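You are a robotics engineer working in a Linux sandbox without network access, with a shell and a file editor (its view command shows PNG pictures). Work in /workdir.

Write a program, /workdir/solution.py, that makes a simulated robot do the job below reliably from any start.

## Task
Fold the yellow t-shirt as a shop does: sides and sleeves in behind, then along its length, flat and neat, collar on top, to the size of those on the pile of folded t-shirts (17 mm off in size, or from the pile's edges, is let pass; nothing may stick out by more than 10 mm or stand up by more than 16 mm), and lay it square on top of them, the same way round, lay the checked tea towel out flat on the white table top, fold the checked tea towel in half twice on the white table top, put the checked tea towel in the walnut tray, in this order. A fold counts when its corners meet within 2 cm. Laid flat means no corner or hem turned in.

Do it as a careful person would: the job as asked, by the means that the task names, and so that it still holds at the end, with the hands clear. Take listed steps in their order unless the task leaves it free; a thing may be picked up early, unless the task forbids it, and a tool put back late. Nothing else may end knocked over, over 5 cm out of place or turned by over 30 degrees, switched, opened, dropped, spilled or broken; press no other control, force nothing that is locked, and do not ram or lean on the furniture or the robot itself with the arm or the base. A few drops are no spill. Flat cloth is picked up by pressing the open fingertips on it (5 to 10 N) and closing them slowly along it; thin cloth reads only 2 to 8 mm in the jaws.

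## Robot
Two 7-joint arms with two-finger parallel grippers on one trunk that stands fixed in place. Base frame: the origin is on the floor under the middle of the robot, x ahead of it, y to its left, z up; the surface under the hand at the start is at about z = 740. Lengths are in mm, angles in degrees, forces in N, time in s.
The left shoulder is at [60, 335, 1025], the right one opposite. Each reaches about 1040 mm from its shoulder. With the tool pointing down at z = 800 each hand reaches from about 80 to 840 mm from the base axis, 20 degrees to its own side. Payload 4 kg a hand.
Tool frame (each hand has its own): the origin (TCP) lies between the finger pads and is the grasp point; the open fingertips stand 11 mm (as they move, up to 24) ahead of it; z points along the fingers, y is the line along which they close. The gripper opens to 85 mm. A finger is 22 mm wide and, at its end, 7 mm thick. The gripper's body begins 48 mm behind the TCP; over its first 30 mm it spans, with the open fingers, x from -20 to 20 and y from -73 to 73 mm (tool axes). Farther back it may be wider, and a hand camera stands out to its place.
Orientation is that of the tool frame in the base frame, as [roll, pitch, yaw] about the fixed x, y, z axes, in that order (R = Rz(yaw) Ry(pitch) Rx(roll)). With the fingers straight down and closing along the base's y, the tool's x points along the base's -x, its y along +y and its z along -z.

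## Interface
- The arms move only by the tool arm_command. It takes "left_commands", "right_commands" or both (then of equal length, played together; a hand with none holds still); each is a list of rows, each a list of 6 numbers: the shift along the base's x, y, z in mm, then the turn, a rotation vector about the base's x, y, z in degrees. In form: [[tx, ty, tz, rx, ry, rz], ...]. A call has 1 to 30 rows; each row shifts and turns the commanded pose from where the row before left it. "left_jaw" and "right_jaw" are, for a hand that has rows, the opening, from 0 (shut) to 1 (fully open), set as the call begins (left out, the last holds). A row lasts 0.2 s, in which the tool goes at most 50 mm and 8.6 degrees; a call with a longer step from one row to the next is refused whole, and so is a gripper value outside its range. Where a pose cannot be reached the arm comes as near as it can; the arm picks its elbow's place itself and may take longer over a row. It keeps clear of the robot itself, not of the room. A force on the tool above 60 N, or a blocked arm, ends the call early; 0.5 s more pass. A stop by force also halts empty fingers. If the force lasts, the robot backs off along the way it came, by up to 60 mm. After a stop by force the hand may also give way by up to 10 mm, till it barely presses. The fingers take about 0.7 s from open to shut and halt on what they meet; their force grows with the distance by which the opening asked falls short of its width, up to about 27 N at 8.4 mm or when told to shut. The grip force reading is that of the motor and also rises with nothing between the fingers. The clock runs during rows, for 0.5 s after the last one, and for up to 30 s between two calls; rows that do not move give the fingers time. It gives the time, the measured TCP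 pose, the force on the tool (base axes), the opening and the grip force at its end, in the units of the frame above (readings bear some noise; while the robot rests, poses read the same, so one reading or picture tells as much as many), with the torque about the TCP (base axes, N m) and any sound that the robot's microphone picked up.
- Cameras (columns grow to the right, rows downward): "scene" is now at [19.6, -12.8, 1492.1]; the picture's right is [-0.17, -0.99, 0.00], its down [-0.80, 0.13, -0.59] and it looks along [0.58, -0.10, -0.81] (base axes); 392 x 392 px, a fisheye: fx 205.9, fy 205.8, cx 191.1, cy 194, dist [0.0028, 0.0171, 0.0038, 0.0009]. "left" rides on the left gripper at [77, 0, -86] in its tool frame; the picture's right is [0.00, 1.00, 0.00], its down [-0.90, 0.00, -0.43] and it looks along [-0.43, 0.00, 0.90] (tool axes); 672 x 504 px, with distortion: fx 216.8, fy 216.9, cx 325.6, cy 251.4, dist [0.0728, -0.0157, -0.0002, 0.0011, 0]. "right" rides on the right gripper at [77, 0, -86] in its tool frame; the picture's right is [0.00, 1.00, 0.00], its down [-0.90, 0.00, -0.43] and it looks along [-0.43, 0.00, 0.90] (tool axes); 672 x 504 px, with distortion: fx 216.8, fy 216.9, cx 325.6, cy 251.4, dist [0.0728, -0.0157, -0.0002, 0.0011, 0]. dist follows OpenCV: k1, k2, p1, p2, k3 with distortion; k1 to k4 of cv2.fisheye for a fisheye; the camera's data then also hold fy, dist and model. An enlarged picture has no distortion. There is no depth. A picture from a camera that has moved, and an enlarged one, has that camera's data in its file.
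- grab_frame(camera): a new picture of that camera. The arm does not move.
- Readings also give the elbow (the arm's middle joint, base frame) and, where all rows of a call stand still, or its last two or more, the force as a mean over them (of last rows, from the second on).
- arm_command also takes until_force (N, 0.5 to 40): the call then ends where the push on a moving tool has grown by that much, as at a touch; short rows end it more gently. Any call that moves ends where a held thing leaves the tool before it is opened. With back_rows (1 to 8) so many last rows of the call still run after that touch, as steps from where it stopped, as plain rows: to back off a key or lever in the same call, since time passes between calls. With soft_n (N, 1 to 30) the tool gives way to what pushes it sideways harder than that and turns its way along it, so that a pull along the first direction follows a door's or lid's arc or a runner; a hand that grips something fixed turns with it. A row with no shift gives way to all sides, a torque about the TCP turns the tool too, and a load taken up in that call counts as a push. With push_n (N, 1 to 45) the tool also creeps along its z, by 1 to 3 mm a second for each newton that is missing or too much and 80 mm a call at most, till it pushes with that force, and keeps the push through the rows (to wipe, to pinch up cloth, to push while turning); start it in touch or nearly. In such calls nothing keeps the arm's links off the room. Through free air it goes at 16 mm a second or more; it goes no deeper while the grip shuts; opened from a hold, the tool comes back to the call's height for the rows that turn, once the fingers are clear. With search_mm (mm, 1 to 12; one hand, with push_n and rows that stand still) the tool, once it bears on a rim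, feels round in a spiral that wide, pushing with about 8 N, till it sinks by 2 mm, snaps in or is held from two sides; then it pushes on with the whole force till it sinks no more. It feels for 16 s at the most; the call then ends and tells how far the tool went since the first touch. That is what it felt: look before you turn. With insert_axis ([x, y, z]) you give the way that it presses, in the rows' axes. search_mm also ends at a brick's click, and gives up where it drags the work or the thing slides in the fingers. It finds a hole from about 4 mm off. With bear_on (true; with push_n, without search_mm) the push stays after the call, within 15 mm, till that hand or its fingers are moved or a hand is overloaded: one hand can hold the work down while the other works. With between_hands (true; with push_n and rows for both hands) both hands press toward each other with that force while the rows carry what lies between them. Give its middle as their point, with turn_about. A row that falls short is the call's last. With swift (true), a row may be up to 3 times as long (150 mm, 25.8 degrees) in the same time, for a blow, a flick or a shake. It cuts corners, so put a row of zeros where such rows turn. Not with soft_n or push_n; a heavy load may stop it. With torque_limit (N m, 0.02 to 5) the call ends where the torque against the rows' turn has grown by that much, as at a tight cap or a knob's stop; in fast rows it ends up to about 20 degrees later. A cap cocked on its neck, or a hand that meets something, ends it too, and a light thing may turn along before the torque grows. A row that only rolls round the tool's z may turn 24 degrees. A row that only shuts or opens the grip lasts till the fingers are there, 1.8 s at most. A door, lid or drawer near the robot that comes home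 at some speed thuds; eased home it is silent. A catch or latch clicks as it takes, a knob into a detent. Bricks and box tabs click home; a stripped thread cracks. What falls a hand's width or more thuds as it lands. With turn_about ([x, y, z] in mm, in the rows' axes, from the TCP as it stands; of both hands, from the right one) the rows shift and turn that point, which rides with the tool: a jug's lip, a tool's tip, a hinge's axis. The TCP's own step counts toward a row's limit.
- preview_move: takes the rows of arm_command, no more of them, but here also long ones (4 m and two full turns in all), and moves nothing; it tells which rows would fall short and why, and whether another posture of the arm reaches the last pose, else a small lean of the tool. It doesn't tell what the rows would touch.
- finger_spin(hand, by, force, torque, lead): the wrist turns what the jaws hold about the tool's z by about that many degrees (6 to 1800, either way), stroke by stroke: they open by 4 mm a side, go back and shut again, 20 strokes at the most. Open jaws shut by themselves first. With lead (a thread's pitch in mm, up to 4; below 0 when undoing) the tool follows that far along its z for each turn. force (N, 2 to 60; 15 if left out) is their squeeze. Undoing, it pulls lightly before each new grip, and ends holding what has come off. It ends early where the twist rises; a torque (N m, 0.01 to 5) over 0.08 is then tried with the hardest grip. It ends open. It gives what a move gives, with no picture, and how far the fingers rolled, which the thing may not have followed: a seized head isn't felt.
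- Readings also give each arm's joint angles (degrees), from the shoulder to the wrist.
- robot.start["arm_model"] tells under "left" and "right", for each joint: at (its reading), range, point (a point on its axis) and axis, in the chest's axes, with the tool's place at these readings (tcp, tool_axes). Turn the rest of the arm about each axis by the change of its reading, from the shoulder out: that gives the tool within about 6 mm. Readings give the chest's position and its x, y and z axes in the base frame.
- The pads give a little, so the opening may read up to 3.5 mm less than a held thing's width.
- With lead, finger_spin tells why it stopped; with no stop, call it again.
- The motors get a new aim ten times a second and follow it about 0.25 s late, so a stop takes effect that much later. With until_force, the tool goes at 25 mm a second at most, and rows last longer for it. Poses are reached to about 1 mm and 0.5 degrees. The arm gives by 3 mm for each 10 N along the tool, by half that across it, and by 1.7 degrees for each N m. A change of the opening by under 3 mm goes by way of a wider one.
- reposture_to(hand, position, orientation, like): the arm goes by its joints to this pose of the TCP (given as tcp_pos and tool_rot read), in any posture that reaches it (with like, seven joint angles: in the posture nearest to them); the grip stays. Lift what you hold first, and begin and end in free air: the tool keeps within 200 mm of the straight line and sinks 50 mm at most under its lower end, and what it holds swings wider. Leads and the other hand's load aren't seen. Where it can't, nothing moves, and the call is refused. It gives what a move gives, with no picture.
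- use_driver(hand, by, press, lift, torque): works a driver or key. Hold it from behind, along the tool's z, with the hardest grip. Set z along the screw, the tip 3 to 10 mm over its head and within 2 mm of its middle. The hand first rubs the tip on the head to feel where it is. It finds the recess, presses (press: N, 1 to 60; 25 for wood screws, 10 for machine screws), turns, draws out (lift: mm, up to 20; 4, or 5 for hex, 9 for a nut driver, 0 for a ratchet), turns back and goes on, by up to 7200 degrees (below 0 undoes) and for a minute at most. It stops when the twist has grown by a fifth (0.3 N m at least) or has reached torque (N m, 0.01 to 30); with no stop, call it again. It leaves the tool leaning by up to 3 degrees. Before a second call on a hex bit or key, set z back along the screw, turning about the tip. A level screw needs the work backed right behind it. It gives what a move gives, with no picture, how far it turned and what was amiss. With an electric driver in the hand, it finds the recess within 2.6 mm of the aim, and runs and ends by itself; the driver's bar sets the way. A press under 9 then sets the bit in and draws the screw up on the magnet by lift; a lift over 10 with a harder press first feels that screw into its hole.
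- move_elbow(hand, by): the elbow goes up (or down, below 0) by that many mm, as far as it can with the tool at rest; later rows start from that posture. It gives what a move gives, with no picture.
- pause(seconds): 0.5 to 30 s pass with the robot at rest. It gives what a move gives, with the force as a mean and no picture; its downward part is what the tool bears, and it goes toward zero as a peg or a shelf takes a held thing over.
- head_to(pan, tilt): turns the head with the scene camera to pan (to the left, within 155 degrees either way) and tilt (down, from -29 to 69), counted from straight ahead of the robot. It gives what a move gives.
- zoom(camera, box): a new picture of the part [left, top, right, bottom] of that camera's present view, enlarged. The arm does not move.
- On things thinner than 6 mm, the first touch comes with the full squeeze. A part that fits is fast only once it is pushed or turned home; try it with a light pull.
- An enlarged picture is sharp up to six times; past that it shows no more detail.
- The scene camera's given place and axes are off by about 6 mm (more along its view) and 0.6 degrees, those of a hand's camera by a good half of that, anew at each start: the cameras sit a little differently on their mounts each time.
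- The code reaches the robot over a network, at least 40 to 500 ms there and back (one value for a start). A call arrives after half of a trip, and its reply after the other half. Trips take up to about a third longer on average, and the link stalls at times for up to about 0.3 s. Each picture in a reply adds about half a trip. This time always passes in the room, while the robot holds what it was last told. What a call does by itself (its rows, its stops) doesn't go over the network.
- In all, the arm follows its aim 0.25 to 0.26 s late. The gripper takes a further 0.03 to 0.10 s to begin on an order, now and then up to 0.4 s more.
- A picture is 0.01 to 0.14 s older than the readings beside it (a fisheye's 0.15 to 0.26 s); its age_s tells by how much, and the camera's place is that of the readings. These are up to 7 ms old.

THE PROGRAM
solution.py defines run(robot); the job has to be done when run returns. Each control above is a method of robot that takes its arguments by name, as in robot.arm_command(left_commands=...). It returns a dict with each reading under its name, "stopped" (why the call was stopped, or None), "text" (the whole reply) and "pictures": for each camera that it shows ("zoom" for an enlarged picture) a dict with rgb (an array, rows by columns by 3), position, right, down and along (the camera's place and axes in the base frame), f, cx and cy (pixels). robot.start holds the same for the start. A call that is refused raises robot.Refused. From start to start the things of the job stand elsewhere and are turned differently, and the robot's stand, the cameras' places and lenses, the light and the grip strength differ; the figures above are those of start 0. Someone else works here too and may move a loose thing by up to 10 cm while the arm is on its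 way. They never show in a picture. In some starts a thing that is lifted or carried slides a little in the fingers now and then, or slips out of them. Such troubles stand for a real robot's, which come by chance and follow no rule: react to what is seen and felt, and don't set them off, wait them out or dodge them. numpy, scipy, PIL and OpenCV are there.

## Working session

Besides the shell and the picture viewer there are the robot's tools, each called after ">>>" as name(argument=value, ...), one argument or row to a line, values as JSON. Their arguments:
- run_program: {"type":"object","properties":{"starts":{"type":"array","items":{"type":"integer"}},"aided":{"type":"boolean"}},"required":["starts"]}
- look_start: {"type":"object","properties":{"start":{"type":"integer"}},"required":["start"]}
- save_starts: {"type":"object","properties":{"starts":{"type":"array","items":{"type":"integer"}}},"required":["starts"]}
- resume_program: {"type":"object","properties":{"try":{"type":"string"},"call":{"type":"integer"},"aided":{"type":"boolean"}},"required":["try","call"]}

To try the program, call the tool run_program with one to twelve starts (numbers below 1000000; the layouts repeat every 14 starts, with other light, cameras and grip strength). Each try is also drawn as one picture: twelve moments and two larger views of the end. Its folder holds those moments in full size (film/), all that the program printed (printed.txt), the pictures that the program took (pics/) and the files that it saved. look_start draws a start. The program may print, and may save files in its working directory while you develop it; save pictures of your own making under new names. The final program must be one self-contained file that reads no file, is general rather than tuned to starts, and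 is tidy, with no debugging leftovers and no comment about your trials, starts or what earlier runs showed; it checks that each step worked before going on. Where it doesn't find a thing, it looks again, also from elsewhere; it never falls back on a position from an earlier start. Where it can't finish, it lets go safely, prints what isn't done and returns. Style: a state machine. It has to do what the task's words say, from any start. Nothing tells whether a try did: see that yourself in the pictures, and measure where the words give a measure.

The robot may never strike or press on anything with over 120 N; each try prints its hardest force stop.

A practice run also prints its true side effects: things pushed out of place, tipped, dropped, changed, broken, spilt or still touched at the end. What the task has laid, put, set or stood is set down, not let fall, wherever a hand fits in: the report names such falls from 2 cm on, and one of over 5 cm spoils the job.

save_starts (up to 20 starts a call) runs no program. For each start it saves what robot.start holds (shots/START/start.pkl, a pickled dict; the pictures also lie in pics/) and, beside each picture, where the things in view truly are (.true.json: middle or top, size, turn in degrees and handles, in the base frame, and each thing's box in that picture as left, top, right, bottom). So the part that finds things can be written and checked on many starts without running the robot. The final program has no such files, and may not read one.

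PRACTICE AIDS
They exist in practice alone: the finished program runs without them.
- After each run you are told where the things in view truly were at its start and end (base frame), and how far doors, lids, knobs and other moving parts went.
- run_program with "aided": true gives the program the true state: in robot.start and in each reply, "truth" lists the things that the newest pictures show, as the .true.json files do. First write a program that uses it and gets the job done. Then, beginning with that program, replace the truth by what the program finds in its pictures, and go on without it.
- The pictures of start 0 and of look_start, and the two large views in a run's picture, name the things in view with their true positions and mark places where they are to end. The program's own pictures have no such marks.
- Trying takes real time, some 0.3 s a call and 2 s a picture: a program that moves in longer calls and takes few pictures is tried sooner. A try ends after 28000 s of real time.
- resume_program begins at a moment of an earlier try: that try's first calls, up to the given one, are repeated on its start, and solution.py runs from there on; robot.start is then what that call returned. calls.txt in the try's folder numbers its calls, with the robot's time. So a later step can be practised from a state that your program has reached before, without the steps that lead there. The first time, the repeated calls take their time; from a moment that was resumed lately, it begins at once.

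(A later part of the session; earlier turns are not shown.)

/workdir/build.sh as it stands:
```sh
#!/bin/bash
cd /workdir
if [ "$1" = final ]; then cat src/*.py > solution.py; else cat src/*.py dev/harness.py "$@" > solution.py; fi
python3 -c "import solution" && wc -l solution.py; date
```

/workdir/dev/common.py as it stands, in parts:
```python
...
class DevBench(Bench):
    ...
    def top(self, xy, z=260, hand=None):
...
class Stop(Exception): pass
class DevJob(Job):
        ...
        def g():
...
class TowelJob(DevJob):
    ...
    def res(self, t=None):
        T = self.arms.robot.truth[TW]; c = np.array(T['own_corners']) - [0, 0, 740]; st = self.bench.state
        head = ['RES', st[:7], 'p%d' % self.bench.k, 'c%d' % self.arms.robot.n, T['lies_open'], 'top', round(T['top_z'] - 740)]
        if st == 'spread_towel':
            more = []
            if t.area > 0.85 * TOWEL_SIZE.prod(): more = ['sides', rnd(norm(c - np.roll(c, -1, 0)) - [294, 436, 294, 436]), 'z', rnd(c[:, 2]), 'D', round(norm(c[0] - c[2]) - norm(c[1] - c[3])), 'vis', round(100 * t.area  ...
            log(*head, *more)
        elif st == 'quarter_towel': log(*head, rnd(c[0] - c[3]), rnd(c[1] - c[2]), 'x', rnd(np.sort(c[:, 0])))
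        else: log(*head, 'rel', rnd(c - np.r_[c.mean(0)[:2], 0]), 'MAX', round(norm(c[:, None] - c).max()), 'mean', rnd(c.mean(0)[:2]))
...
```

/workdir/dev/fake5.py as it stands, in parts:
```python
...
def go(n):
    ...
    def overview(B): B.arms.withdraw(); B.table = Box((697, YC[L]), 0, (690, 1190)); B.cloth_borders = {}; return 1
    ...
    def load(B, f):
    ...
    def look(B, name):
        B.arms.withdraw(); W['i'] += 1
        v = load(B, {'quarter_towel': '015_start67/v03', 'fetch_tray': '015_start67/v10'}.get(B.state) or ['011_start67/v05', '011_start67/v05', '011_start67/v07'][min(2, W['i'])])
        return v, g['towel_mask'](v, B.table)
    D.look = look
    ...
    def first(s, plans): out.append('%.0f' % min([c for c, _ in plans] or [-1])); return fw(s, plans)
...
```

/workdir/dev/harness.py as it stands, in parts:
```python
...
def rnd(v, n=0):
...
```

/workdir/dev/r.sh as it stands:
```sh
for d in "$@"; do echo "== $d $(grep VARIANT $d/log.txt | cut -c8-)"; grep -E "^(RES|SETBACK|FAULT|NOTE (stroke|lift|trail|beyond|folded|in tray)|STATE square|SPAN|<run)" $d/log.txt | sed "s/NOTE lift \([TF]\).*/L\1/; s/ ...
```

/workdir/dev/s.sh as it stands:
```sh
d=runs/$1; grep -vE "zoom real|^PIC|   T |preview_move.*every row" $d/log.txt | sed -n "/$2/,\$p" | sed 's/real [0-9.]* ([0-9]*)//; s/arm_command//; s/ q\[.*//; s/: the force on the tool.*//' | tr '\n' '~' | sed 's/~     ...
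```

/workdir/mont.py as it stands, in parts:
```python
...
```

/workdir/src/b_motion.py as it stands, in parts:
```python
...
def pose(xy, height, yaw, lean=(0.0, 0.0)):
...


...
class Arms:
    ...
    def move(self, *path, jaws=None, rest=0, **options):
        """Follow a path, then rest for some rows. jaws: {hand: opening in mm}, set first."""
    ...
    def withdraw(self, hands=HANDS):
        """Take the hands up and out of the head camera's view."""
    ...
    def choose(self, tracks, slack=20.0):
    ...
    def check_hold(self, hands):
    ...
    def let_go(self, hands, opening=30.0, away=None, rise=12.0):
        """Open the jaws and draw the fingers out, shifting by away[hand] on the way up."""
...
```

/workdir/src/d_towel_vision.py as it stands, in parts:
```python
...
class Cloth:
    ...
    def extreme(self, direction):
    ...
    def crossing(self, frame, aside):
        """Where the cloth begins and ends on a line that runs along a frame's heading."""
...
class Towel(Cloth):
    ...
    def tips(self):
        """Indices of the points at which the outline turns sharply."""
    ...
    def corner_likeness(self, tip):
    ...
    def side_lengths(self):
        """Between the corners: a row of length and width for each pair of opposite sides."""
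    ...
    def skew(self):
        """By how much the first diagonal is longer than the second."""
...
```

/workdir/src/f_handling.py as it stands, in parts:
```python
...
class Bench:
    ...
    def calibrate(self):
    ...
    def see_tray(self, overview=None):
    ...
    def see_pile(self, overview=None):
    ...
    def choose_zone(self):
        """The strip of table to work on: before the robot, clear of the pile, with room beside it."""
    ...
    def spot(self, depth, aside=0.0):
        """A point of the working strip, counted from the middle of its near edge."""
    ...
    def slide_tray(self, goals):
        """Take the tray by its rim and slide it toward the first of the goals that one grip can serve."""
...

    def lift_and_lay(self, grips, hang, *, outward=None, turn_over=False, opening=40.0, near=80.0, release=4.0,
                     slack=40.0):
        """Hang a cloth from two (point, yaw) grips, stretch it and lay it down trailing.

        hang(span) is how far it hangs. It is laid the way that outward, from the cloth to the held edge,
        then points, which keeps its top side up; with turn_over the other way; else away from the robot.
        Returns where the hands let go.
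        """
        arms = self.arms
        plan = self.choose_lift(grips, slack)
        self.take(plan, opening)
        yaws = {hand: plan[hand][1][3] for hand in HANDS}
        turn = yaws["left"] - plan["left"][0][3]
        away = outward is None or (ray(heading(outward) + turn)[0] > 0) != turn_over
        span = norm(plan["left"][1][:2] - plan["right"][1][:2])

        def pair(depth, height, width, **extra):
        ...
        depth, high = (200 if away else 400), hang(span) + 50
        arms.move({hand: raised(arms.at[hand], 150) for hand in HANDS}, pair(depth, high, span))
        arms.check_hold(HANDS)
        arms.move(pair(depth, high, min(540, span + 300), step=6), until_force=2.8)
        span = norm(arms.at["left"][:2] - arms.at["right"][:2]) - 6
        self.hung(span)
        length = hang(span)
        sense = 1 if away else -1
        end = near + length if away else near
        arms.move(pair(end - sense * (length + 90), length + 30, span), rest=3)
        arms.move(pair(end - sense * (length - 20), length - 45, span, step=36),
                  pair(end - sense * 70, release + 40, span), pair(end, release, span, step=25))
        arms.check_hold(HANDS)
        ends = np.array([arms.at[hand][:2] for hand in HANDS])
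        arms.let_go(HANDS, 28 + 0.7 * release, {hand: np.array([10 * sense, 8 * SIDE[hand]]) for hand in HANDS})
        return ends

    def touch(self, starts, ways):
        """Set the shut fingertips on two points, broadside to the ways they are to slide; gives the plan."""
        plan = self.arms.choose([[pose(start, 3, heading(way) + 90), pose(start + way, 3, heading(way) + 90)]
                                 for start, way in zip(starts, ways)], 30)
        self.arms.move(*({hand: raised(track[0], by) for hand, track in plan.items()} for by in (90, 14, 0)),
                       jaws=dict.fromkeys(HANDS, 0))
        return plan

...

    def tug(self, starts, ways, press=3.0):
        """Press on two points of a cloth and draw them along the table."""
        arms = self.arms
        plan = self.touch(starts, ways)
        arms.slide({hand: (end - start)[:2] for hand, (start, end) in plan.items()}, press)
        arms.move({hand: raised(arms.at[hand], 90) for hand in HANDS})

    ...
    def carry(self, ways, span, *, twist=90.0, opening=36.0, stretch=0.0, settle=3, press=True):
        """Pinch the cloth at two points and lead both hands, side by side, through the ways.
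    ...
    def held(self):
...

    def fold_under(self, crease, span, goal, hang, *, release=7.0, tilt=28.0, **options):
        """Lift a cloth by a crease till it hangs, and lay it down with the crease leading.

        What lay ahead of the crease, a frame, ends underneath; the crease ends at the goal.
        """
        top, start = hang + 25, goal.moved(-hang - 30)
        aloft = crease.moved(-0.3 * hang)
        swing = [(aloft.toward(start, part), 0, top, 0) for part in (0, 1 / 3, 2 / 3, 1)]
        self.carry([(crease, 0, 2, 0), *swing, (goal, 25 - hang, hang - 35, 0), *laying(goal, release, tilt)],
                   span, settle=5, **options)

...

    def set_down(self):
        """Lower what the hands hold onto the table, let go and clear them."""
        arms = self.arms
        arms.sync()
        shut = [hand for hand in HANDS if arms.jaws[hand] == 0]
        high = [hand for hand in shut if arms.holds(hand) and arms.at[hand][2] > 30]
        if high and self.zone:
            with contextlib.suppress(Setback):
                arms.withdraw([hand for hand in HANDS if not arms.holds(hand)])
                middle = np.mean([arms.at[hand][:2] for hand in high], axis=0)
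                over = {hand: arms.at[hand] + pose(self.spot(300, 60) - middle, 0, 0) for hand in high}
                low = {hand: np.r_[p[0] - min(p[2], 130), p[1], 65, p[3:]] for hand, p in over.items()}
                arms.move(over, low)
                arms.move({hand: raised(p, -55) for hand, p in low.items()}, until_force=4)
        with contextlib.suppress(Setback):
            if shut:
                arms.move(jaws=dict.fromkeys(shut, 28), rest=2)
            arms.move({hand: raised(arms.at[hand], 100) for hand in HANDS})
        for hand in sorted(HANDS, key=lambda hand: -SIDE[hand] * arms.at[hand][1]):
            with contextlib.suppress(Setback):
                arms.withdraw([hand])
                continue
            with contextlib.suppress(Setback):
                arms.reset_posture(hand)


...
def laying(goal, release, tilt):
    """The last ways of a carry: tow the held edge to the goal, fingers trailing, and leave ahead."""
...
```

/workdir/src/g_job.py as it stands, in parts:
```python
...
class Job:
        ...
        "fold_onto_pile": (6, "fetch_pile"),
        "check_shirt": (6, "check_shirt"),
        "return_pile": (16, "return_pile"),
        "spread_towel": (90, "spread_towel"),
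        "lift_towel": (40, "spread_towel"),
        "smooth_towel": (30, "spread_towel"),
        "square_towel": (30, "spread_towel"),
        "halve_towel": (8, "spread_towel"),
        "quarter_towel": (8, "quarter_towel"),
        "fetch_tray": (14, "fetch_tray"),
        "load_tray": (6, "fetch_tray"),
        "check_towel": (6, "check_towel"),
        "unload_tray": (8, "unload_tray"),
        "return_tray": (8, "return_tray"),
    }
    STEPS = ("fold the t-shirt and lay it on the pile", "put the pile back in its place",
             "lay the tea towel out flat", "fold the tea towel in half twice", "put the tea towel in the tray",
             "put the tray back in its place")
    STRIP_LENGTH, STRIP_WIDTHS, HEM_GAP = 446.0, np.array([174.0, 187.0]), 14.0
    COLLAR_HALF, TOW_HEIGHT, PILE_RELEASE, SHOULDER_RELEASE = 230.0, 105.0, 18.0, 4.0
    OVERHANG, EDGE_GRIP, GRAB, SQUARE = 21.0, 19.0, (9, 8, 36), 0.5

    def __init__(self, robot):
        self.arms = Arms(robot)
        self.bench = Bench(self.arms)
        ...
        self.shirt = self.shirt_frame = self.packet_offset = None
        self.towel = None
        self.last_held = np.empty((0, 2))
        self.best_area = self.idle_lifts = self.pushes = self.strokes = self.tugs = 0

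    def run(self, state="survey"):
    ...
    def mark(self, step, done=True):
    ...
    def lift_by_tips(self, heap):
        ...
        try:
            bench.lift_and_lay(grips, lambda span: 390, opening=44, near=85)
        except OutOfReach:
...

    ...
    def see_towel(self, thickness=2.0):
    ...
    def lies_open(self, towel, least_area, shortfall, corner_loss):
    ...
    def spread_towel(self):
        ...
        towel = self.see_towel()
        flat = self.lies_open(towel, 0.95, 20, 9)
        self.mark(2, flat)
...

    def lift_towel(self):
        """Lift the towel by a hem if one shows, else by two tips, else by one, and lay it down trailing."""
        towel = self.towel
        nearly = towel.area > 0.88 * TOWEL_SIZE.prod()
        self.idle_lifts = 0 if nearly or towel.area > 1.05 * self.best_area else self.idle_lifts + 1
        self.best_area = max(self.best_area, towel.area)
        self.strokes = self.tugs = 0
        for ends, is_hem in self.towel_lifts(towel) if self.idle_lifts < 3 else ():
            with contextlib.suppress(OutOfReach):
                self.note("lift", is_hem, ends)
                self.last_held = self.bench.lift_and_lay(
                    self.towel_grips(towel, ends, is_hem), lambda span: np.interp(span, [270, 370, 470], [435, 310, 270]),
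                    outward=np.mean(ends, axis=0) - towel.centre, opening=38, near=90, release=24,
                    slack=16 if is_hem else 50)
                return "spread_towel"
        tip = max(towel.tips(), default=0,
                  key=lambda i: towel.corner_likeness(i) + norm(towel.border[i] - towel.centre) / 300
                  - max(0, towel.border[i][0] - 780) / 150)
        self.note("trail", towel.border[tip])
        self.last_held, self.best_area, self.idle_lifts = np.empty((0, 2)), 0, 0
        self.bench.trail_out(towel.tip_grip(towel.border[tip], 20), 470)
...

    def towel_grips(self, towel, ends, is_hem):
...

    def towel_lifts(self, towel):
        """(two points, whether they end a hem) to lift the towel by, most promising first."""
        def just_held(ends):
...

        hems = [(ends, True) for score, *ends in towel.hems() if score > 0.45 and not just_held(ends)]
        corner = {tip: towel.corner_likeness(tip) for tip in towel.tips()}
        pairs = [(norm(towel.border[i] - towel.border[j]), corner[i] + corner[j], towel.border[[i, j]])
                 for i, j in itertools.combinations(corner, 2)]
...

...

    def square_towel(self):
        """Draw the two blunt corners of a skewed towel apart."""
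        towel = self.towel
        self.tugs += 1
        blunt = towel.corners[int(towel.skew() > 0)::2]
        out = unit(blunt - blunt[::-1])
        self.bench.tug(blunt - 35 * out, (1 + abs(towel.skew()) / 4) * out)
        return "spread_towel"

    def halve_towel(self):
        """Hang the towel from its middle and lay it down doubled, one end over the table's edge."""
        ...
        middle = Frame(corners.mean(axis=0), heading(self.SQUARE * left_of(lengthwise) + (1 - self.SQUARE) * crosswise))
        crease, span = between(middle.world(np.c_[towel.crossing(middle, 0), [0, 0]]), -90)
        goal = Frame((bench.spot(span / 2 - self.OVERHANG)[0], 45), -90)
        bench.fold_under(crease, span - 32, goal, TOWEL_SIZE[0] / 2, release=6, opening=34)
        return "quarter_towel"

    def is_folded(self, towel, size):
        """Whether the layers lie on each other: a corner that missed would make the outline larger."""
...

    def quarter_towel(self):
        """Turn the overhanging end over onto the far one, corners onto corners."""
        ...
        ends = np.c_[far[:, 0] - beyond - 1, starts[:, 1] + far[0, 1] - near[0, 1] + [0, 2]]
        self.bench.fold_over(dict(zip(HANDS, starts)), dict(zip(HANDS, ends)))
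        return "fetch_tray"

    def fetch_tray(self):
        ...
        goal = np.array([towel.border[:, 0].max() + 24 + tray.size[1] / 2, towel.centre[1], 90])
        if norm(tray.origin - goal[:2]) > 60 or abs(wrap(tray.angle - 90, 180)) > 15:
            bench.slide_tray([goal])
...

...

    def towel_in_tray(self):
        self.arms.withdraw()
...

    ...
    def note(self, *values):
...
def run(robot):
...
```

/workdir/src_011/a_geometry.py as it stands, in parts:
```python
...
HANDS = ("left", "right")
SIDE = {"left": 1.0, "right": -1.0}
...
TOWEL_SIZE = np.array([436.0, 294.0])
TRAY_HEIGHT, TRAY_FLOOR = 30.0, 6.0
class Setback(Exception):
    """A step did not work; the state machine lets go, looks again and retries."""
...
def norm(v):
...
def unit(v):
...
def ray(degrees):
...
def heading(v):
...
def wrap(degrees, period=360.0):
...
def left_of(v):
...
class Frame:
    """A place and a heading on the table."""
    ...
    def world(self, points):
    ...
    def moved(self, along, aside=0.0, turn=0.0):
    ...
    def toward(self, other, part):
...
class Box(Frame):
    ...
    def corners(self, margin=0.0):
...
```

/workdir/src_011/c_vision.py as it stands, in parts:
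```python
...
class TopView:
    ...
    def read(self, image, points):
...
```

```bash
cd /workdir && cp -r src src_016 && python3 - <<'EOF'
import re
p='src/f_handling.py'; s=open(p).read()
s=s.replace('''    def lift_and_lay(self, grips, hang, *, outward=None, turn_over=False, opening=40.0, near=80.0, release=4.0,
                     slack=40.0):''','''    def lift_and_lay(self, grips, hang, *, outward=None, turn_over=False, opening=40.0, middle=275.0, release=4.0,
                     slack=40.0, wipe=False):''')
s=s.replace('''        then points, which keeps its top side up; with turn_over the other way; else away from the robot.
        Returns where the hands let go.''','''        then points, which keeps its top side up; with turn_over the other way; else away from the robot.
        With wipe, what is laid away from the robot is drawn up over the table's edge, which opens a hem
        that is turned under. Returns where the hands let go.''')
s=s.replace('''        end = near + length if away else near
        arms.move(pair(end - sense * (length + 90), length + 30, span), rest=3)
        arms.move(pair(end - sense * (length - 20), length - 45, span, step=36),
                  pair(end - sense * 70, release + 40, span), pair(end, release, span, step=25))
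''','''        end = middle + sense * length / 2
        if away and wipe:
            arms.move(pair(-55, length + 30, span), rest=1)
            begin = [pair(-55, length - 80, span), pair(125, length - 85, span, step=36)]
        else:
            arms.move(pair(end - sense * (length + 90), length + 30, span), rest=3)
            begin = [pair(end - sense * (length - 20), length - 45, span, step=36)]
        arms.move(*begin, pair(end - sense * 70, release + 40, span), pair(end, release, span, step=25))
''')
s=s.replace('''    def touch(self, starts, ways):
        """Set the shut fingertips on two points, broadside to the ways they are to slide; gives the plan."""
        plan = self.arms.choose([[pose(start, 3, heading(way) + 90), pose(start + way, 3, heading(way) + 90)]
                                 for start, way in zip(starts, ways)], 30)''','''    def touch(self, starts, ways, height=3.0):
        """Set the shut fingertips on two points, broadside to the ways they are to slide; gives the plan."""
        plan = self.arms.choose([[pose(point, height, heading(way) + 90) for point in (start, start + way)]
                                 for start, way in zip(starts, ways)], 30)''')
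s=s.replace('''    def tug(self, starts, ways, press=3.0):
        """Press on two points of a cloth and draw them along the table."""
        arms = self.arms
        plan = self.touch(starts, ways)''','''    def tug(self, starts, way, thickness=3.0, press=3.0):
        """Press on two points of a cloth and draw them along the table."""
        arms = self.arms
        plan = self.touch(starts, [way, way], thickness)''')
a=s.index('    def fold_under('); b=s.index('    def set_down(')
s=s[:a]+'''    def fold_under(self, crease, span, goal, hang, *, release=7.0, tilt=28.0, wipe=False, **options):
        """Lift a cloth by a crease till it hangs, and lay it down with the crease leading.

        What lay ahead of the crease, a frame, ends underneath; the crease ends at the goal.
        With wipe the hems are first drawn over the table's edge, so that they trail as they land.
        """
        def swing(first, last):
            return [(first.toward(last, part), 0, hang + 25, 0) for part in (0, 1 / 3, 2 / 3, 1)]

        aloft, start = crease.moved(-0.3 * hang), goal.moved(-hang - 30)
        ways = [(crease, 0, 2, 0), *swing(aloft, start)]
        if wipe:
            edge = Frame((self.spot(0)[0], goal.origin[1]), 0)
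            ways[1:] = [*swing(aloft, edge.moved(-55)), (edge, -55, hang - 50, 0), (edge, 60, hang - 45, 0),
                        *swing(edge.moved(130), start)]
        self.carry([*ways, (goal, 25 - hang, hang - 35, 0), *laying(goal, release, tilt)], span, settle=len(ways),
                   **options)

    def lead_by_sides(self, starts, ends, ways, rise):
        """Take an end that overhangs the table's edge from both sides, and lead it to the ends (left, right).

        A way is (part of the distance, shift ahead, height, roll, tilt).
        """
        arms = self.arms

        def at(part, shift, height, roll=0, tilt=45, **extra):
            points = starts + part * (ends - starts) + [shift, 0]
            return {**{hand: pose(point, height, SIDE[hand] * roll, [5 * (1 - part), -SIDE[hand] * tilt])
                       for hand, point in zip(HANDS, points)}, **extra}

        arms.move(at(0, 0, 110), at(0, 0, 30), jaws=dict.fromkeys(HANDS, 72))
        if arms.move(at(0, 0, -6, step=5), until_force=6)["stopped"] and arms.at["left"][2] > 0:
            raise Setback("the fingers do not get past the table's edge")
        arms.move(jaws=dict.fromkeys(HANDS, 0), rest=2)
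        for stretch in ways:
            arms.check_hold(HANDS)
            self.held()
            arms.move(*(at(*way, step=25) for way in stretch))
        arms.check_hold(HANDS)
        arms.let_go(HANDS, 18, {hand: np.array([0, 35 * SIDE[hand]]) for hand in HANDS}, rise)

    def fold_over(self, starts, ends):
        """Turn an overhanging end over."""
        arc = [(0.04, 0, 18, 15, 53), (0.2, 0, 58, 50, 68), (0.5, 0, 118, 90, 75), (0.8, 0, 78, 125, 70),
               (0.95, 0, 32, 160, 55), (1, 0, 8, 180, 45)]
        self.lead_by_sides(starts, ends, [arc], 12)

    def lift_over_rim(self, starts, ends):
        """Hang a folded cloth from its overhanging end and lay it in the tray."""
        up = [(0, 10, 18, 15, 53), (0, 50, 80, 50, 66), (0, 115, 185, 80, 73), (1, 135, 185, 80, 73)]
        down = [(1, 125, 140, 75, 72), (1, 62, 75, 45, 58), (1, 0, TRAY_FLOOR + 8, 8, 38)]
        self.lead_by_sides(starts, ends, [up, down], 35)

'''+s[b:]
open(p,'w').write(s)

p='src/g_job.py'; s=open(p).read()
s=s.replace("opening=44, near=85)","opening=44, middle=280)")
s=s.replace('''        "load_tray": (6, "fetch_tray"),''','''        "edge_towel": (12, "fetch_tray"),
        "load_tray": (6, "fetch_tray"),''')
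s=s.replace("OVERHANG, EDGE_GRIP, GRAB, SQUARE = 21.0, 19.0, (9, 8, 36), 0.5","OVERHANG, EDGE_GRIP, WIPE, SQUARE = 19.0, 19.0, True, 0.5")
a=s.index('    def lift_towel('); b=s.index('        tip = max(towel.tips()')
s=s[:a]+'''    def lift_towel(self):
        """Lift the towel by a hem if one shows, else by two tips, else by one, and lay it down trailing."""
        towel = self.towel
        nearly = towel.area > 0.85 * TOWEL_SIZE.prod()
        self.idle_lifts = 0 if towel.area > 1.04 * self.best_area else self.idle_lifts + 1
        self.best_area = max(self.best_area, towel.area)
        self.strokes = self.tugs = 0
        lifts = self.towel_lifts(towel, nearly) if self.idle_lifts < (9 if nearly else 3) else ()
        for (ends, is_hem), slack in itertools.product(lifts, (16, 50)):
            outward = np.mean(ends, axis=0) - towel.centre
            turn_over = self.idle_lifts % 4 in (1, 2) and not self.turned_over and unit(outward)[0] < -0.7
            with contextlib.suppress(OutOfReach):
                self.note("lift", is_hem, ends, "flip" * bool(turn_over))
                self.last_held = self.bench.lift_and_lay(
                    self.towel_grips(towel, ends, is_hem), lambda span: np.interp(span, [270, 370, 470], [425, 300, 270]),
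                    outward=outward, turn_over=turn_over, opening=38, middle=258, release=24,
                    slack=slack if is_hem else 50, wipe=is_hem)
                self.turned_over = turn_over
                return "spread_towel"
'''+s[b:]
s=s.replace('''        self.towel = None
''','''        self.towel = None
        self.turned_over = False
''')
s=s.replace('''    def towel_lifts(self, towel):
        """(two points, whether they end a hem) to lift the towel by, most promising first."""''','''    def towel_lifts(self, towel, nearly_open):
        """(two points, whether they end a hem) to lift the towel by, most promising first.

        A last fold opens when it trails, so a nearly open towel is lifted by a side that lacks least.
        """''')
s=s.replace('''        corner = {tip: towel.corner_likeness(tip) for tip in towel.tips()}
        pairs''','''        if nearly_open:
            lacks = np.tile((TOWEL_SIZE - [10, 0] - towel.side_lengths()).mean(axis=0), 2)
            sides = [towel.corners[[side, (side + 1) % 4]] for side in np.argsort(lacks - towel.side_lengths().ravel() / 1e3)]
            hems = [(ends, True) for ends in sides if not just_held(ends)]
        corner = {tip: towel.corner_likeness(tip) for tip in towel.tips()}
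        pairs''')
s=s.replace("flat = self.lies_open(towel, 0.95, 20, 9)","flat = self.lies_open(towel, 0.95, 20, 11)")
a=s.index('    def square_towel('); b=s.index('    def halve_towel(')
s=s[:a]+'''    def square_towel(self):
        """Draw one long hem of a skewed towel along itself."""
        towel = self.towel
        self.tugs += 1
        ends = min(towel.corners[:2], towel.corners[2:], key=lambda hem: hem[:, 0].sum())
        out = unit(ends - ends[::-1])
        self.bench.tug(ends - 40 * out + 14 * left_of(out[1]), 0.8 * towel.skew() * out[1])
        return "spread_towel"

'''+s[b:]
s=s.replace("[0, 0]]), -90)\n        goal","[0, 0]]), -45 if self.WIPE else -90)\n        goal")
s=s.replace("release=6, opening=34)","release=6, opening=34, wipe=self.WIPE)")
s=s.replace("self.bench.fold_over(dict(zip(HANDS, starts)), dict(zip(HANDS, ends)))","self.bench.fold_over(starts, ends)")
a=s.index('        if norm(tray.origin - goal[:2]) > 60'); b=s.index('    def towel_in_tray(')
s=s[:a]+'''        for attempt in range(2):
            if norm(tray.origin - goal[:2]) < 60 and abs(wrap(tray.angle - 90, 180)) < 5:
                return "edge_towel"
            if not attempt:
                bench.slide_tray([goal])
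                tray = bench.see_tray()
        return "fetch_tray"

    def edge_towel(self):
        """Slide the folded towel till its last fold overhangs the table's edge."""
        box = self.towel.box
        frame = Frame(box.origin, wrap(box.angle + 90, 180))
        crease = np.mean([self.towel.crossing(frame, aside)[0] for aside in (-75, 75)])
        way = self.bench.spot(-self.EDGE_GRIP - 11)[0] - frame.world([crease, 0])[0]
        if abs(way) > 5:
            self.bench.tug(frame.world([[crease + 50, 85], [crease + 50, -85]]), np.array([way, 0]), 8, 2)
        return "load_tray"

    def load_tray(self):
        """Hang the towel from its last fold and lay it on the tray's floor."""
        bench = self.bench
        towel = self.see_towel(9)
        near = np.array([towel.extreme(ray(135 * SIDE[hand])) for hand in HANDS])
        starts = np.c_[[bench.spot(-self.EDGE_GRIP)[0]] * 2, near[:, 1] + [-20, 20]]
        beyond = starts[:, 0] - near[:, 0]
        self.note("beyond", beyond)
        if not self.is_folded(towel, TOWEL_SIZE / 2) or beyond.min() < -2:
            return "fetch_tray"
        bench.lift_over_rim(starts, starts + bench.tray.origin - towel.box.origin - [5, 0])
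        return "check_towel"

'''+s[b:]
open(p,'w').write(s)
EOF
cat > dev/e11.py <<'EOF'
class J(TowelJob):
    LENIENT = ('packet', 'towel in the tray', 'towel fold'); REAL_LIMIT = 700
    def quick(self):
        b = self.bench; b.state = 'q'; self.arms.withdraw(); b.calibrate(); v = b.overview(); b.pile_height = 42
        self.tray_home = b.see_tray(v); self.pile_home = b.see_pile(v); b.choose_zone()
    def check_towel(self):
        r = super().check_towel(); self.bench.top(self.bench.tray.origin, 170); return r
    def spread_towel(self): raise Stop('spread')
def exp(robot):
    j = J(robot); j.quick(); j.see_towel(); j.run('halve_towel'); j.towel_in_tray()
EOF
./build.sh dev/common.py dev/e11.py && sed -i "s/'fetch_tray': '015_start67\/v10'}/'fetch_tray': '015_start67\/v10', 'load_tray': '015_start67\/v03'}/" dev/fake5.py && python3 dev/fake5.py 67 | cut -c1-1500
```

```text
2030 solution.py
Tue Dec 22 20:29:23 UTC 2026
 halve_towel  quarter_towel NOTE folded? [-4, -2] [3, 1] [[-2, -5], [-2, -8]] [-2, -2, 2, 6] NOTE beyond [1, 3]  fetch_tray NOTE folded? [-3, -7] [3, -4] [[1, -13], [-7, -18]] [0, 4, 5, 3]  edge_towel  load_tray NOTE beyond [2, 3] NOTE folded? [68, 68] [75, 70] [[71, 65], [70, 63]] [-2, -2, 2, 5] FAULT towel fold  check_towel NOTE in tray? -12 [4, 2]  return_tray NOTE tray from home [-105, 441] 0  return_tray NOTE tray from home [0, 0] 0 NOTE in tray? 418 [4, 2] FAULT towel in the tray Not done: fold the t-shirt and lay it on the pile; put the pile back in its place; lay the tea towel out flat
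67 sim 92 65 28
```

>>> resume_program(
  try="011_start67",
  call=111,
  aided=true,
)

```text
start 67: the program ran to its end; ended at 349 s after 101 calls; force stops 0; side effects: none; picture: runs/017_start67/film.png
truly, at the start (base frame, mm): yellow t-shirt middle [773.0, 509.0, 773.0], its own corners (two of the hem, then the upper outer ends) [[725.0, 428.0, 742.0], [695.0, 602.0, 745.0], [765.0, 577.0, 741.0], [777.0, 488.0, 741.0]], the middle of its top edge [787.0, 575.0, 742.0], 18% lying open; checked tea towel middle [486.0, 433.0, 760.0], its own corners [[441.0, 463.0, 741.0], [382.0, 403.0, 765.0], [561.0, 391.0, 741.0], [590.0, 528.0, 741.0]], 23% lying open; white table top top [699.0, 110.0, 740.0], turned 90.0 degrees; linen tray top [739.0, -219.0, 746.0], turned 90.0 degrees; folded blue t-shirt middle [475.0, -215.0, 771.0], turned 2.0 degrees; folded green t-shirt middle [481.0, -204.0, 750.0], turned 0.0 degrees
truly, at the end (base frame, mm): yellow t-shirt middle [773.0, 509.0, 773.0], its own corners (two of the hem, then the upper outer ends) [[725.0, 428.0, 742.0], [695.0, 602.0, 745.0], [765.0, 577.0, 741.0], [777.0, 488.0, 741.0]], the middle of its top edge [787.0, 575.0, 742.0], 18% lying open; checked tea towel middle [725.0, -220.0, 753.0], its own corners [[799.0, -121.0, 747.0], [781.0, -117.0, 749.0], [765.0, -116.0, 747.0], [793.0, -127.0, 763.0]], 25% lying open; white table top top [699.0, 110.0, 740.0], turned 90.0 degrees; linen tray top [740.0, -218.0, 746.0], turned 90.0 degrees; nylon collar middle [424.0, 785.0, 745.0], turned -90.0 degrees; domed nut middle [359.0, 795.0, 751.0], turned -90.0 degrees; folded blue t-shirt middle [475.0, -215.0, 771.0], turned 2.0 degrees; long brass spacer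 middle [569.0, 808.0, 773.0], turned -90.0 degrees; folded green t-shirt middle [481.0, -204.0, 750.0], turned 0.0 degrees; thumb nut middle [359.0, 860.0, 746.0], turned -90.0 degrees; grind wheel middle [424.0, 860.0, 746.0], turned -90.0 degrees
Not done: fold the t-shirt and lay it on the pile; put the pile back in its place; lay the tea towel out flat
```

```bash
cd /workdir; bash dev/r.sh runs/017_*; grep -A1 "^PIC" runs/017_start67/log.txt | grep "  T " | cut -c29-135; python3 mont.py 5 330 runs/017_start67/v*.jpg; bash dev/s.sh 017_start67 "STATE edge" 20
```

```text
== runs/017_start67 

  q p1 c19 0.99 top 7 rel [[-204,-159,6],[-230,136,5],[208,158,6],[226,-136,5]] MAX 531 mean [594,198] 
  quarter p3 c35 0.52 top 10 [1,7,15] [4,1,9] x [328,329,621,625] folded? [8,-3] [15,1] beyond [5,5] 
  fetch_t p5 c45 0.26 top 21 rel [[0,8,4],[3,4,2],[0,2,1],[-3,-14,16]] MAX 24 mean [617,246] folded? [-3,-8] [3,-3] 
  load_tr p6 c66 0.26 top 17 rel [[2,6,4],[4,4,2],[1,2,1],[-8,-12,17]] MAX 24 mean [457,248] beyond [20,19] folded? [-5,-3] [3,5] in tray? -11 [-1,20] FAULT towel in the tray 
  check_t p9 c80 0.24 top 28 rel [[11,2,7],[-1,2,7],[-18,4,7],[9,-9,25]] MAX 35 mean [787,240] in tray? -16 [-2,3] 
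  return_ p11 c101 0.25 top 27 rel [[14,-1,7],[-4,3,9],[-20,4,7],[8,-7,23]] MAX 34 mean [784,-120] 

[[389, 39, 746], [364, 334, 745], [801, 356, 746], [820, 62, 745]], 'lies_open': 0.99, 'top_z': 747, 'corne
[[329, 306, 778], [618, 305, 774], [616, 276, 774], [325, 283, 779]], 'lies_open': 0.06, 'top_z': 993, 'cor
[[329, 247, 742], [625, 248, 750], [621, 247, 741], [328, 240, 727]], 'lies_open': 0.52, 'top_z': 750, 'cor
[[329, 243, 754], [617, 251, 751], [615, 250, 741], [337, 225, 736]], 'lies_open': 0.49, 'top_z': 758, 'cor
[[617, 254, 744], [620, 250, 742], [617, 249, 741], [614, 233, 756]], 'lies_open': 0.26, 'top_z': 761, 'cor
[[459, 254, 744], [461, 251, 742], [458, 249, 741], [449, 236, 757]], 'lies_open': 0.26, 'top_z': 757, 'cor
[[456, 246, 743], [458, 244, 742], [455, 243, 741], [442, 232, 758]], 'lies_open': 0.24, 'top_z': 764, 'cor
[[835, 248, 816], [835, 244, 815], [815, 242, 818], [847, 238, 833]], 'lies_open': 0.07, 'top_z': 956, 'cor
[[798, 242, 747], [786, 242, 747], [769, 244, 747], [796, 231, 765]], 'lies_open': 0.24, 'top_z': 768, 'cor
[[798, 242, 747], [786, 242, 747], [769, 244, 747], [796, 231, 765]], 'lies_open': 0.24, 'top_z': 768, 'cor
[[799, -121, 747], [781, -117, 749], [765, -116, 747], [793, -127, 763]], 'lies_open': 0.25, 'top_z': 767, 
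STATE edge_towel call 59 sim 282.6 real 245
61 sim 287.5 rows 16 {left_jaw: 0.0,right_jaw: 0.0} l [531.5,226.7,771.3] F[-0.4,-0.4,-0.1] w0.0 g24 r [532.6,52.8,770.8] F[0.0,-0.4,0.0] w0.0 g24
62 sim 292.1 rows 20 {push_n: 2} l [373.0,226.2,769.2] F[0.7,-0.4,1.2] w0.0 g24 r [373.5,53.4,767.6] F[0.3,0.8,1.4] w0.0 g24
63 sim 293.3 rows 2 l [373.0,226.3,856.8] F[0.1,-0.6,0.6] w0.0 g24 r [375.0,53.7,858.6] F[-1.0,-0.3,0.8] w0.0 g24
STATE load_tray call 63 sim 293.3 real 281
64 sim 297.1 rows 14 l [381.3,519.9,1020.9] F[0.8,0.0,0.1] w0.0 g24 r [378.0,-521.3,1024.7] F[0.2,0.6,-0.4] w0.0 g24
RES load_tr p6 c66 0.26 top 17 rel [[2,6,4],[4,4,2],[1,2,1],[-8,-12,17]] MAX 24 mean [457,248]
NOTE beyond [20,19]
NOTE folded? [-5,-3] [3,5] [[-9,-5],[-7,-8]] [5,1,3,2]
67 sim 301.6 rows 15 {left_jaw: 0.85,right_jaw: 0.85} l [331.1,236.6,797.3] F[0.4,0.2,0.3] w72.1 g0 r [332.2,34.8,791.2] F[0.2,-0.5,-0.2] w71.7 g0
68 sim 303.8 rows 8 {until_force: 6} l [329.7,238.5,758.6] F[0.1,-0.1,-0.4] w71.5 g0 r [333.2,35.7,754.5] F[0.5,-0.3,-1.2] w71.7 g0
69 sim 305.8 rows 2 {left_jaw: 0.0,right_jaw: 0.0} l [329.8,237.7,759.3] F[-0.8,-0.6,1.1] w5.0 g30 r [330.6,37.0,757.3] F[-1.5,1.2,3.2] w4.9 g30
71 sim 312.6 rows 28 l [811.5,243.1,944.3] F[0.0,-1.1,0.3] w4.7 g30 r [817.8,29.3,939.9] F[0.2,1.6,0.2] w4.1 g30
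73 sim 316.2 rows 14 l [684.7,235.0,782.7] F[-0.4,-1.6,0.0] w5.0 g30 r [687.0,38.6,777.0] F[0.6,2.2,1.5] w4.1 g30
74 sim 317.2 rows 2 {left_jaw: 0.21,right_jaw: 0.21} l [684.5,235.1,787.0] F[-0.6,-0.1,0.6] w18.5 g0 r [687.3,38.7,781.8] F[0.6,-1.2,0.1] w17.8 g0
75 sim 318.9 rows 5 l [683.2,270.3,899.7] F[-0.5,-0.3,-0.5] w18.5 g0 r [686.5,2.2,897.7] F[-0.5,0.8,-0.9] w17.8 g0
STATE check_towel call 75 sim 318.9 real 394
76 sim 322.6 rows 15 l [378.0,519.6,1027.9] F[0.6,0.4,-0.7] w18.5 g0 r [380.1,-520.0,1023.1] F[-0.5,-0.1,0.6] w17.8 g0
NOTE in tray? -11 [-1,20]
FAULT towel in the tray
```

View /workdir/viz/m.jpg

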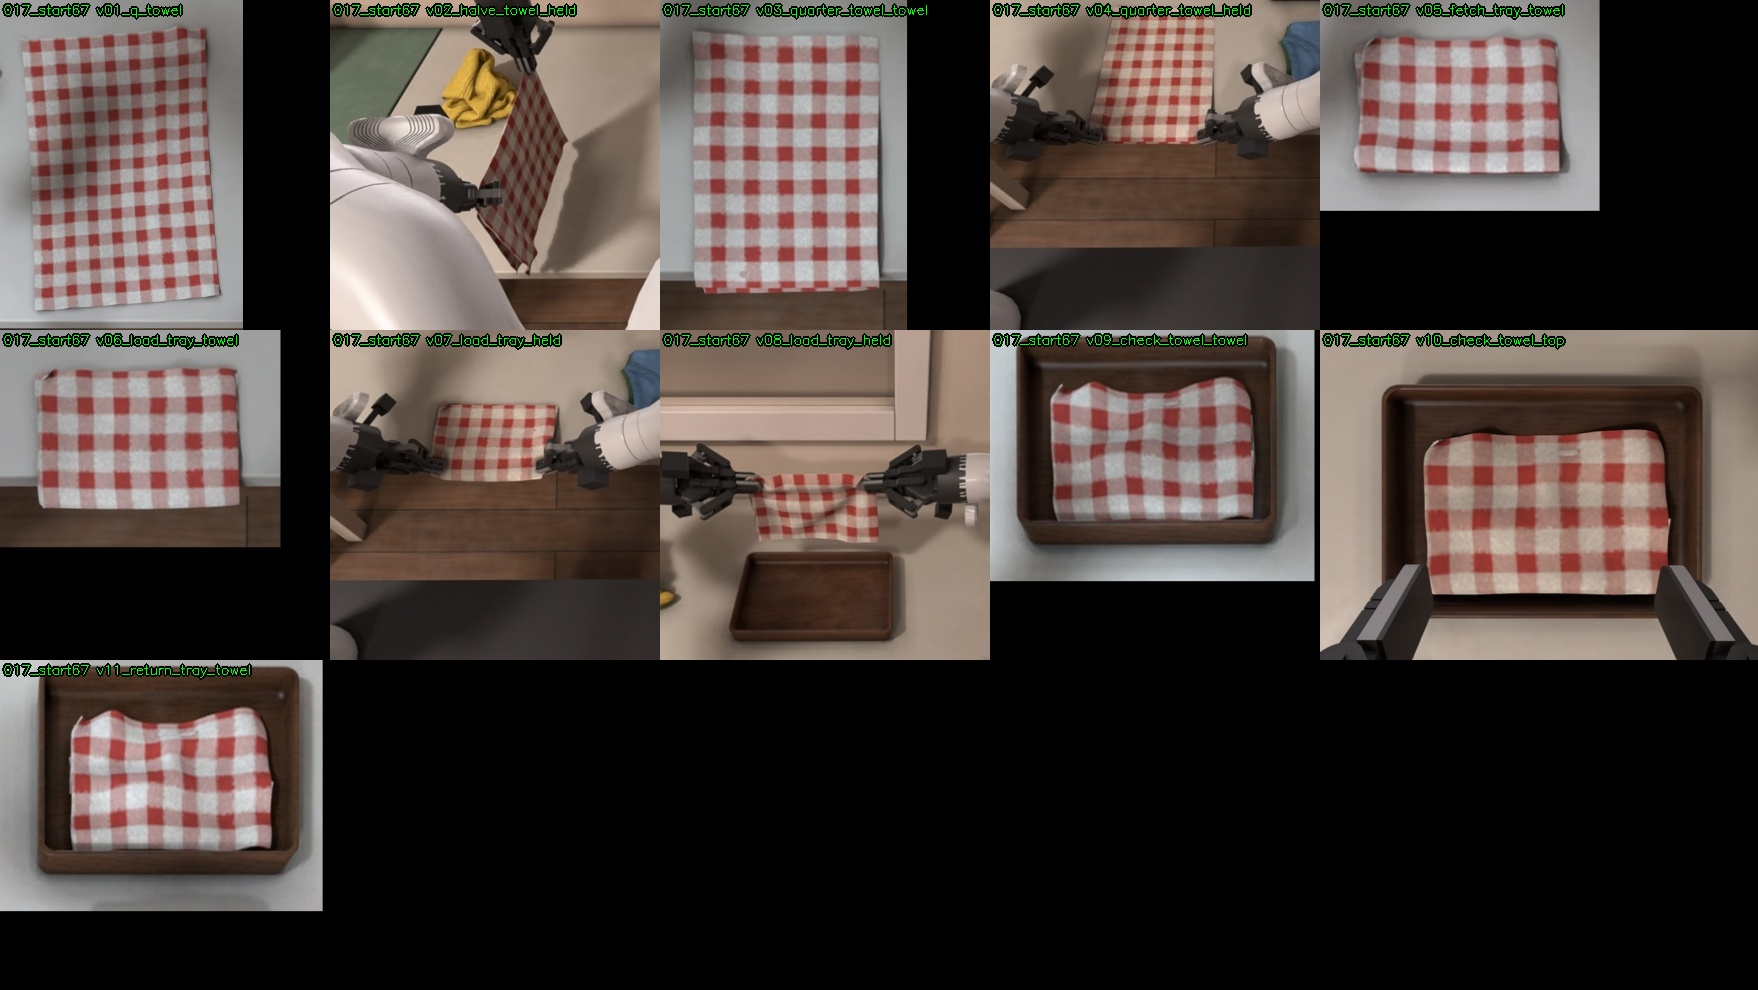

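```bash
cd /workdir
python3 - <<'EOF'
p='src/f_handling.py'; s=open(p).read()
s=s.replace('''    def tug(self, starts, way, thickness=3.0, press=3.0):''','''    def tug(self, starts, ways, thickness=3.0, press=3.0):''')
s=s.replace("plan = self.touch(starts, [way, way], thickness)","plan = self.touch(starts, np.broadcast_to(ways, (2, 2)), thickness)")
s=s.replace('''        if arms.move(at(0, 0, -6, step=5), until_force=6)["stopped"] and arms.at["left"][2] > 0:
            raise Setback("the fingers do not get past the table's edge")
        arms.move(jaws=dict.fromkeys(HANDS, 0), rest=2)
''','''        if arms.move(at(0, 0, -18, step=5), until_force=6)["stopped"] and arms.at["left"][2] > -6:
            raise Setback("the fingers do not get past the table's edge")
        arms.move(at(0, 0, -18), at(0, 0, -5, step=7), jaws=dict.fromkeys(HANDS, 0), rest=2)
''')
s=s.replace('''    def lift_over_rim(self, starts, ends):
        """Hang a folded cloth from its overhanging end and lay it in the tray."""
        up = [(0, 10, 18, 15, 53), (0, 50, 80, 50, 66), (0, 115, 185, 80, 73), (1, 135, 185, 80, 73)]
        down = [(1, 125, 140, 75, 72), (1, 62, 75, 45, 58), (1, 0, TRAY_FLOOR + 8, 8, 38)]
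''','''    def lift_over_rim(self, starts, ends):
        """Hang a folded cloth from its overhanging end and draw it into the tray over the far rim."""
        up = [(0, 10, 18, 15, 53), (0, 50, 80, 50, 66), (0, 115, 170, 80, 73), (1, 205, 170, 80, 73)]
        down = [(1, 205, 122, 80, 73), (1, 150, 120, 70, 71), (1, 108, 100, 50, 64), (1, 72, 62, 25, 52),
                (1, 50, 34, 5, 42), (1, 0, TRAY_FLOOR + 8, 3, 38)]
''')
open(p,'w').write(s)

p='src/g_job.py'; s=open(p).read()
s=s.replace('''        "quarter_towel": (8, "quarter_towel"),
        "fetch_tray": (14, "fetch_tray"),
        "edge_towel": (12, "fetch_tray"),
        "load_tray": (6, "fetch_tray"),''','''        "edge_towel": (50, "edge_towel"),
        "quarter_towel": (8, "edge_towel"),
        "fetch_tray": (20, "fetch_tray"),
        "load_tray": (6, "check_towel"),''')
s=s.replace("OVERHANG, EDGE_GRIP, WIPE, SQUARE = 19.0, 19.0, True, 0.5","OVERHANG, EDGE_GRIP, WIPE, SQUARE = -12.0, 19.0, True, 0.5")
s=s.replace('''wipe=self.WIPE)
        return "quarter_towel"''','''wipe=self.WIPE)
        return "edge_towel"''')
a=s.index('    def quarter_towel('); b=s.index('    def towel_in_tray(')
s=s[:a]+'''    def towel_ends(self):
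        """The folded towel's (left, right) near corners, far corners and grips before the table's edge."""
        near, far = (np.array([self.towel.extreme(ray(way * SIDE[hand])) for hand in HANDS]) for way in (135, 45))
        return near, far, np.c_[[self.bench.spot(-self.EDGE_GRIP)[0]] * 2, near[:, 1] + [-20, 20]]

    def tray_goal(self):
        return np.array([self.bench.spot(245)[0], self.towel.centre[1], 90])

    def tray_ready(self):
        tray = self.bench.tray
        return norm(tray.origin - self.tray_goal()[:2]) < 45 and abs(wrap(tray.angle - 90, 180)) < 4

    def edge_towel(self):
        """Check the folded towel, and slide it till its near end overhangs the table's edge."""
        towel = self.see_towel(4)
        twice = towel.area < 0.36 * TOWEL_SIZE.prod()
        neat = self.is_folded(towel, TOWEL_SIZE / 2 if twice else TOWEL_SIZE[::-1] / [1, 2])
        self.mark(3, neat and twice)
        if not neat or abs(wrap(towel.box.angle - 90 * twice, 180)) > 15:
            return "unload_tray"
        near, _, grips = self.towel_ends()
        ways = grips[:, 0] - near[:, 0] - (14 if twice else 6)
        self.note("beyond", ways)
        if ways.min() < -4 or ways.max() > 9:
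            starts = np.c_[np.maximum(near[:, 0], near[:, 0] - ways) + 52, near[:, 1] + [-24, 24]]
            self.bench.tug(starts, np.c_[ways, [0, 0]], 8 if twice else 5, 2)
            return "edge_towel"
        if not twice:
            return "quarter_towel"
        return "load_tray" if self.tray_ready() else "fetch_tray"

    def quarter_towel(self):
        """Turn the overhanging end over onto the far one, corners onto corners."""
        near, far, grips = self.towel_ends()
        ends = np.c_[(far + near - grips)[:, 0] - 1, grips[:, 1] + far[0, 1] - near[0, 1] + [0, 2]]
        self.bench.fold_over(grips, ends)
        return "edge_towel"

    def fetch_tray(self):
        """Slide the tray up behind the folded towel."""
        self.bench.see_tray()
        if self.tray_ready():
            return "edge_towel"
        self.bench.slide_tray([self.tray_goal()])
        return "fetch_tray"

    def load_tray(self):
        """Hang the towel from its last fold and lay it on the tray's floor."""
        near, _, grips = self.towel_ends()
        self.bench.lift_over_rim(grips, grips + self.bench.tray.origin - [80, 0] - near.mean(axis=0))
        return "check_towel"

'''+s[b:]
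open(p,'w').write(s)
p='dev/common.py'; s=open(p).read()
s=s.replace("elif st == 'quarter_towel':","elif T['lies_open'] > 0.36:").replace("'x', rnd(np.sort(c[:, 0])))","'x', rnd(np.sort(c[:, 0])[:2]), 'z', rnd(c[:, 2]))")
open(p,'w').write(s)
EOF
./build.sh dev/common.py dev/e11.py && python3 - <<'EOF'
p='/workdir/dev/fake5.py'; s=open(p).read()
a=s.index("        v = load(B, {"); b=s.index("        return v, g['towel_mask']")
s=s[:a]+'''        if B.state == 'edge_towel': W['e'] = W.get('e', -1) + 1; v = load(B, ['016_start111/v09', '017_start67/v05', '017_start67/v06'][min(2, W['e'])])
        else: v = load(B, ['016_start128/v04', '016_start128/v05', '016_start100/v05', '011_start67/v05', '011_start67/v07'][min(4, W['i'])])
'''+s[b:]
open(p,'w').write(s)
EOF
python3 dev/fake5.py 67 | cut -c1-1000
```

```text
2028 solution.py
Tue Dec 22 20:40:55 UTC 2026
 halve_towel  edge_towel NOTE folded? [2, -5] [7, -2] [[0, -6], [-3, -5]] [-2, 3, 0, 4] NOTE beyond [2, 5]  quarter_towel  edge_towel NOTE folded? [-2, -5] [5, 0] [[-1, -10], [-7, -17]] [0, 6, 3, 5] NOTE beyond [-166, -163]  edge_towel NOTE folded? [-3, -1] [4, 7] [[-8, -2], [-6, -6]] [6, 1, 3, 2] NOTE beyond [5, 5]  fetch_tray  fetch_tray  edge_towel NOTE folded? [-3, -1] [4, 7] [[-8, -2], [-6, -6]] [6, 1, 3, 2] NOTE beyond [5, 5]  load_tray  check_towel NOTE in tray? 116 [4, 2] FAULT towel in the tray  return_tray NOTE tray from home [-253, 442] 0  return_tray NOTE tray from home [0, 0] 0 NOTE in tray? 418 [4, 2] FAULT towel in the tray Not done: fold the t-shirt and lay it on the pile; put the pile back in its place; lay the tea towel out flat
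67 sim 96 75 39
```

```bash
cd /workdir && sed -i 's/np.maximum(near\[:, 0\], near\[:, 0\] - ways) + 52/near[:, 0] + np.maximum(0, ways) + 52/' src/g_job.py && sed -i 's/r = super().check_towel(); self.bench.top(self.bench.tray.origin, 170); return r/r = super().check_towel(); self.bench.top(self.bench.tray.origin, 170); raise Stop("end")/' dev/e11.py && ./build.sh dev/common.py dev/e11.py
```

```text
2028 solution.py
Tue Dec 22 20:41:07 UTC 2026
```

>>> resume_program(
  try="011_start67",
  call=111,
  aided=true,
)

```text
start 67: the program ran to its end; ended at 332 s after 90 calls; force stops 0; side effects: none; picture: runs/018_start67/film.png
truly, at the start (base frame, mm): yellow t-shirt middle [773.0, 509.0, 773.0], its own corners (two of the hem, then the upper outer ends) [[725.0, 428.0, 742.0], [695.0, 602.0, 745.0], [765.0, 577.0, 741.0], [777.0, 488.0, 741.0]], the middle of its top edge [787.0, 575.0, 742.0], 18% lying open; checked tea towel middle [486.0, 433.0, 760.0], its own corners [[441.0, 463.0, 741.0], [382.0, 403.0, 765.0], [561.0, 391.0, 741.0], [590.0, 528.0, 741.0]], 23% lying open; white table top top [699.0, 110.0, 740.0], turned 90.0 degrees; linen tray top [739.0, -219.0, 746.0], turned 90.0 degrees; folded blue t-shirt middle [475.0, -215.0, 771.0], turned 2.0 degrees; folded green t-shirt middle [481.0, -204.0, 750.0], turned 0.0 degrees
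truly, at the end (base frame, mm): yellow t-shirt middle [773.0, 509.0, 773.0], its own corners (two of the hem, then the upper outer ends) [[725.0, 428.0, 742.0], [695.0, 602.0, 745.0], [765.0, 577.0, 741.0], [777.0, 488.0, 741.0]], the middle of its top edge [787.0, 575.0, 742.0], 18% lying open; checked tea towel middle [589.0, 146.0, 750.0], its own corners [[658.0, 260.0, 747.0], [655.0, 245.0, 747.0], [647.0, 250.0, 747.0], [653.0, 258.0, 755.0]], 27% lying open; white table top top [699.0, 110.0, 740.0], turned 90.0 degrees; linen tray top [598.0, 142.0, 746.0], turned 90.0 degrees; walnut tray middle [598.0, 142.0, 755.0], turned 90.0 degrees; folded blue t-shirt middle [475.0, -215.0, 771.0], turned 2.0 degrees; folded green t-shirt middle [481.0, -204.0, 750.0], turned 0.0 degrees
<run_path>.Stop: end
```

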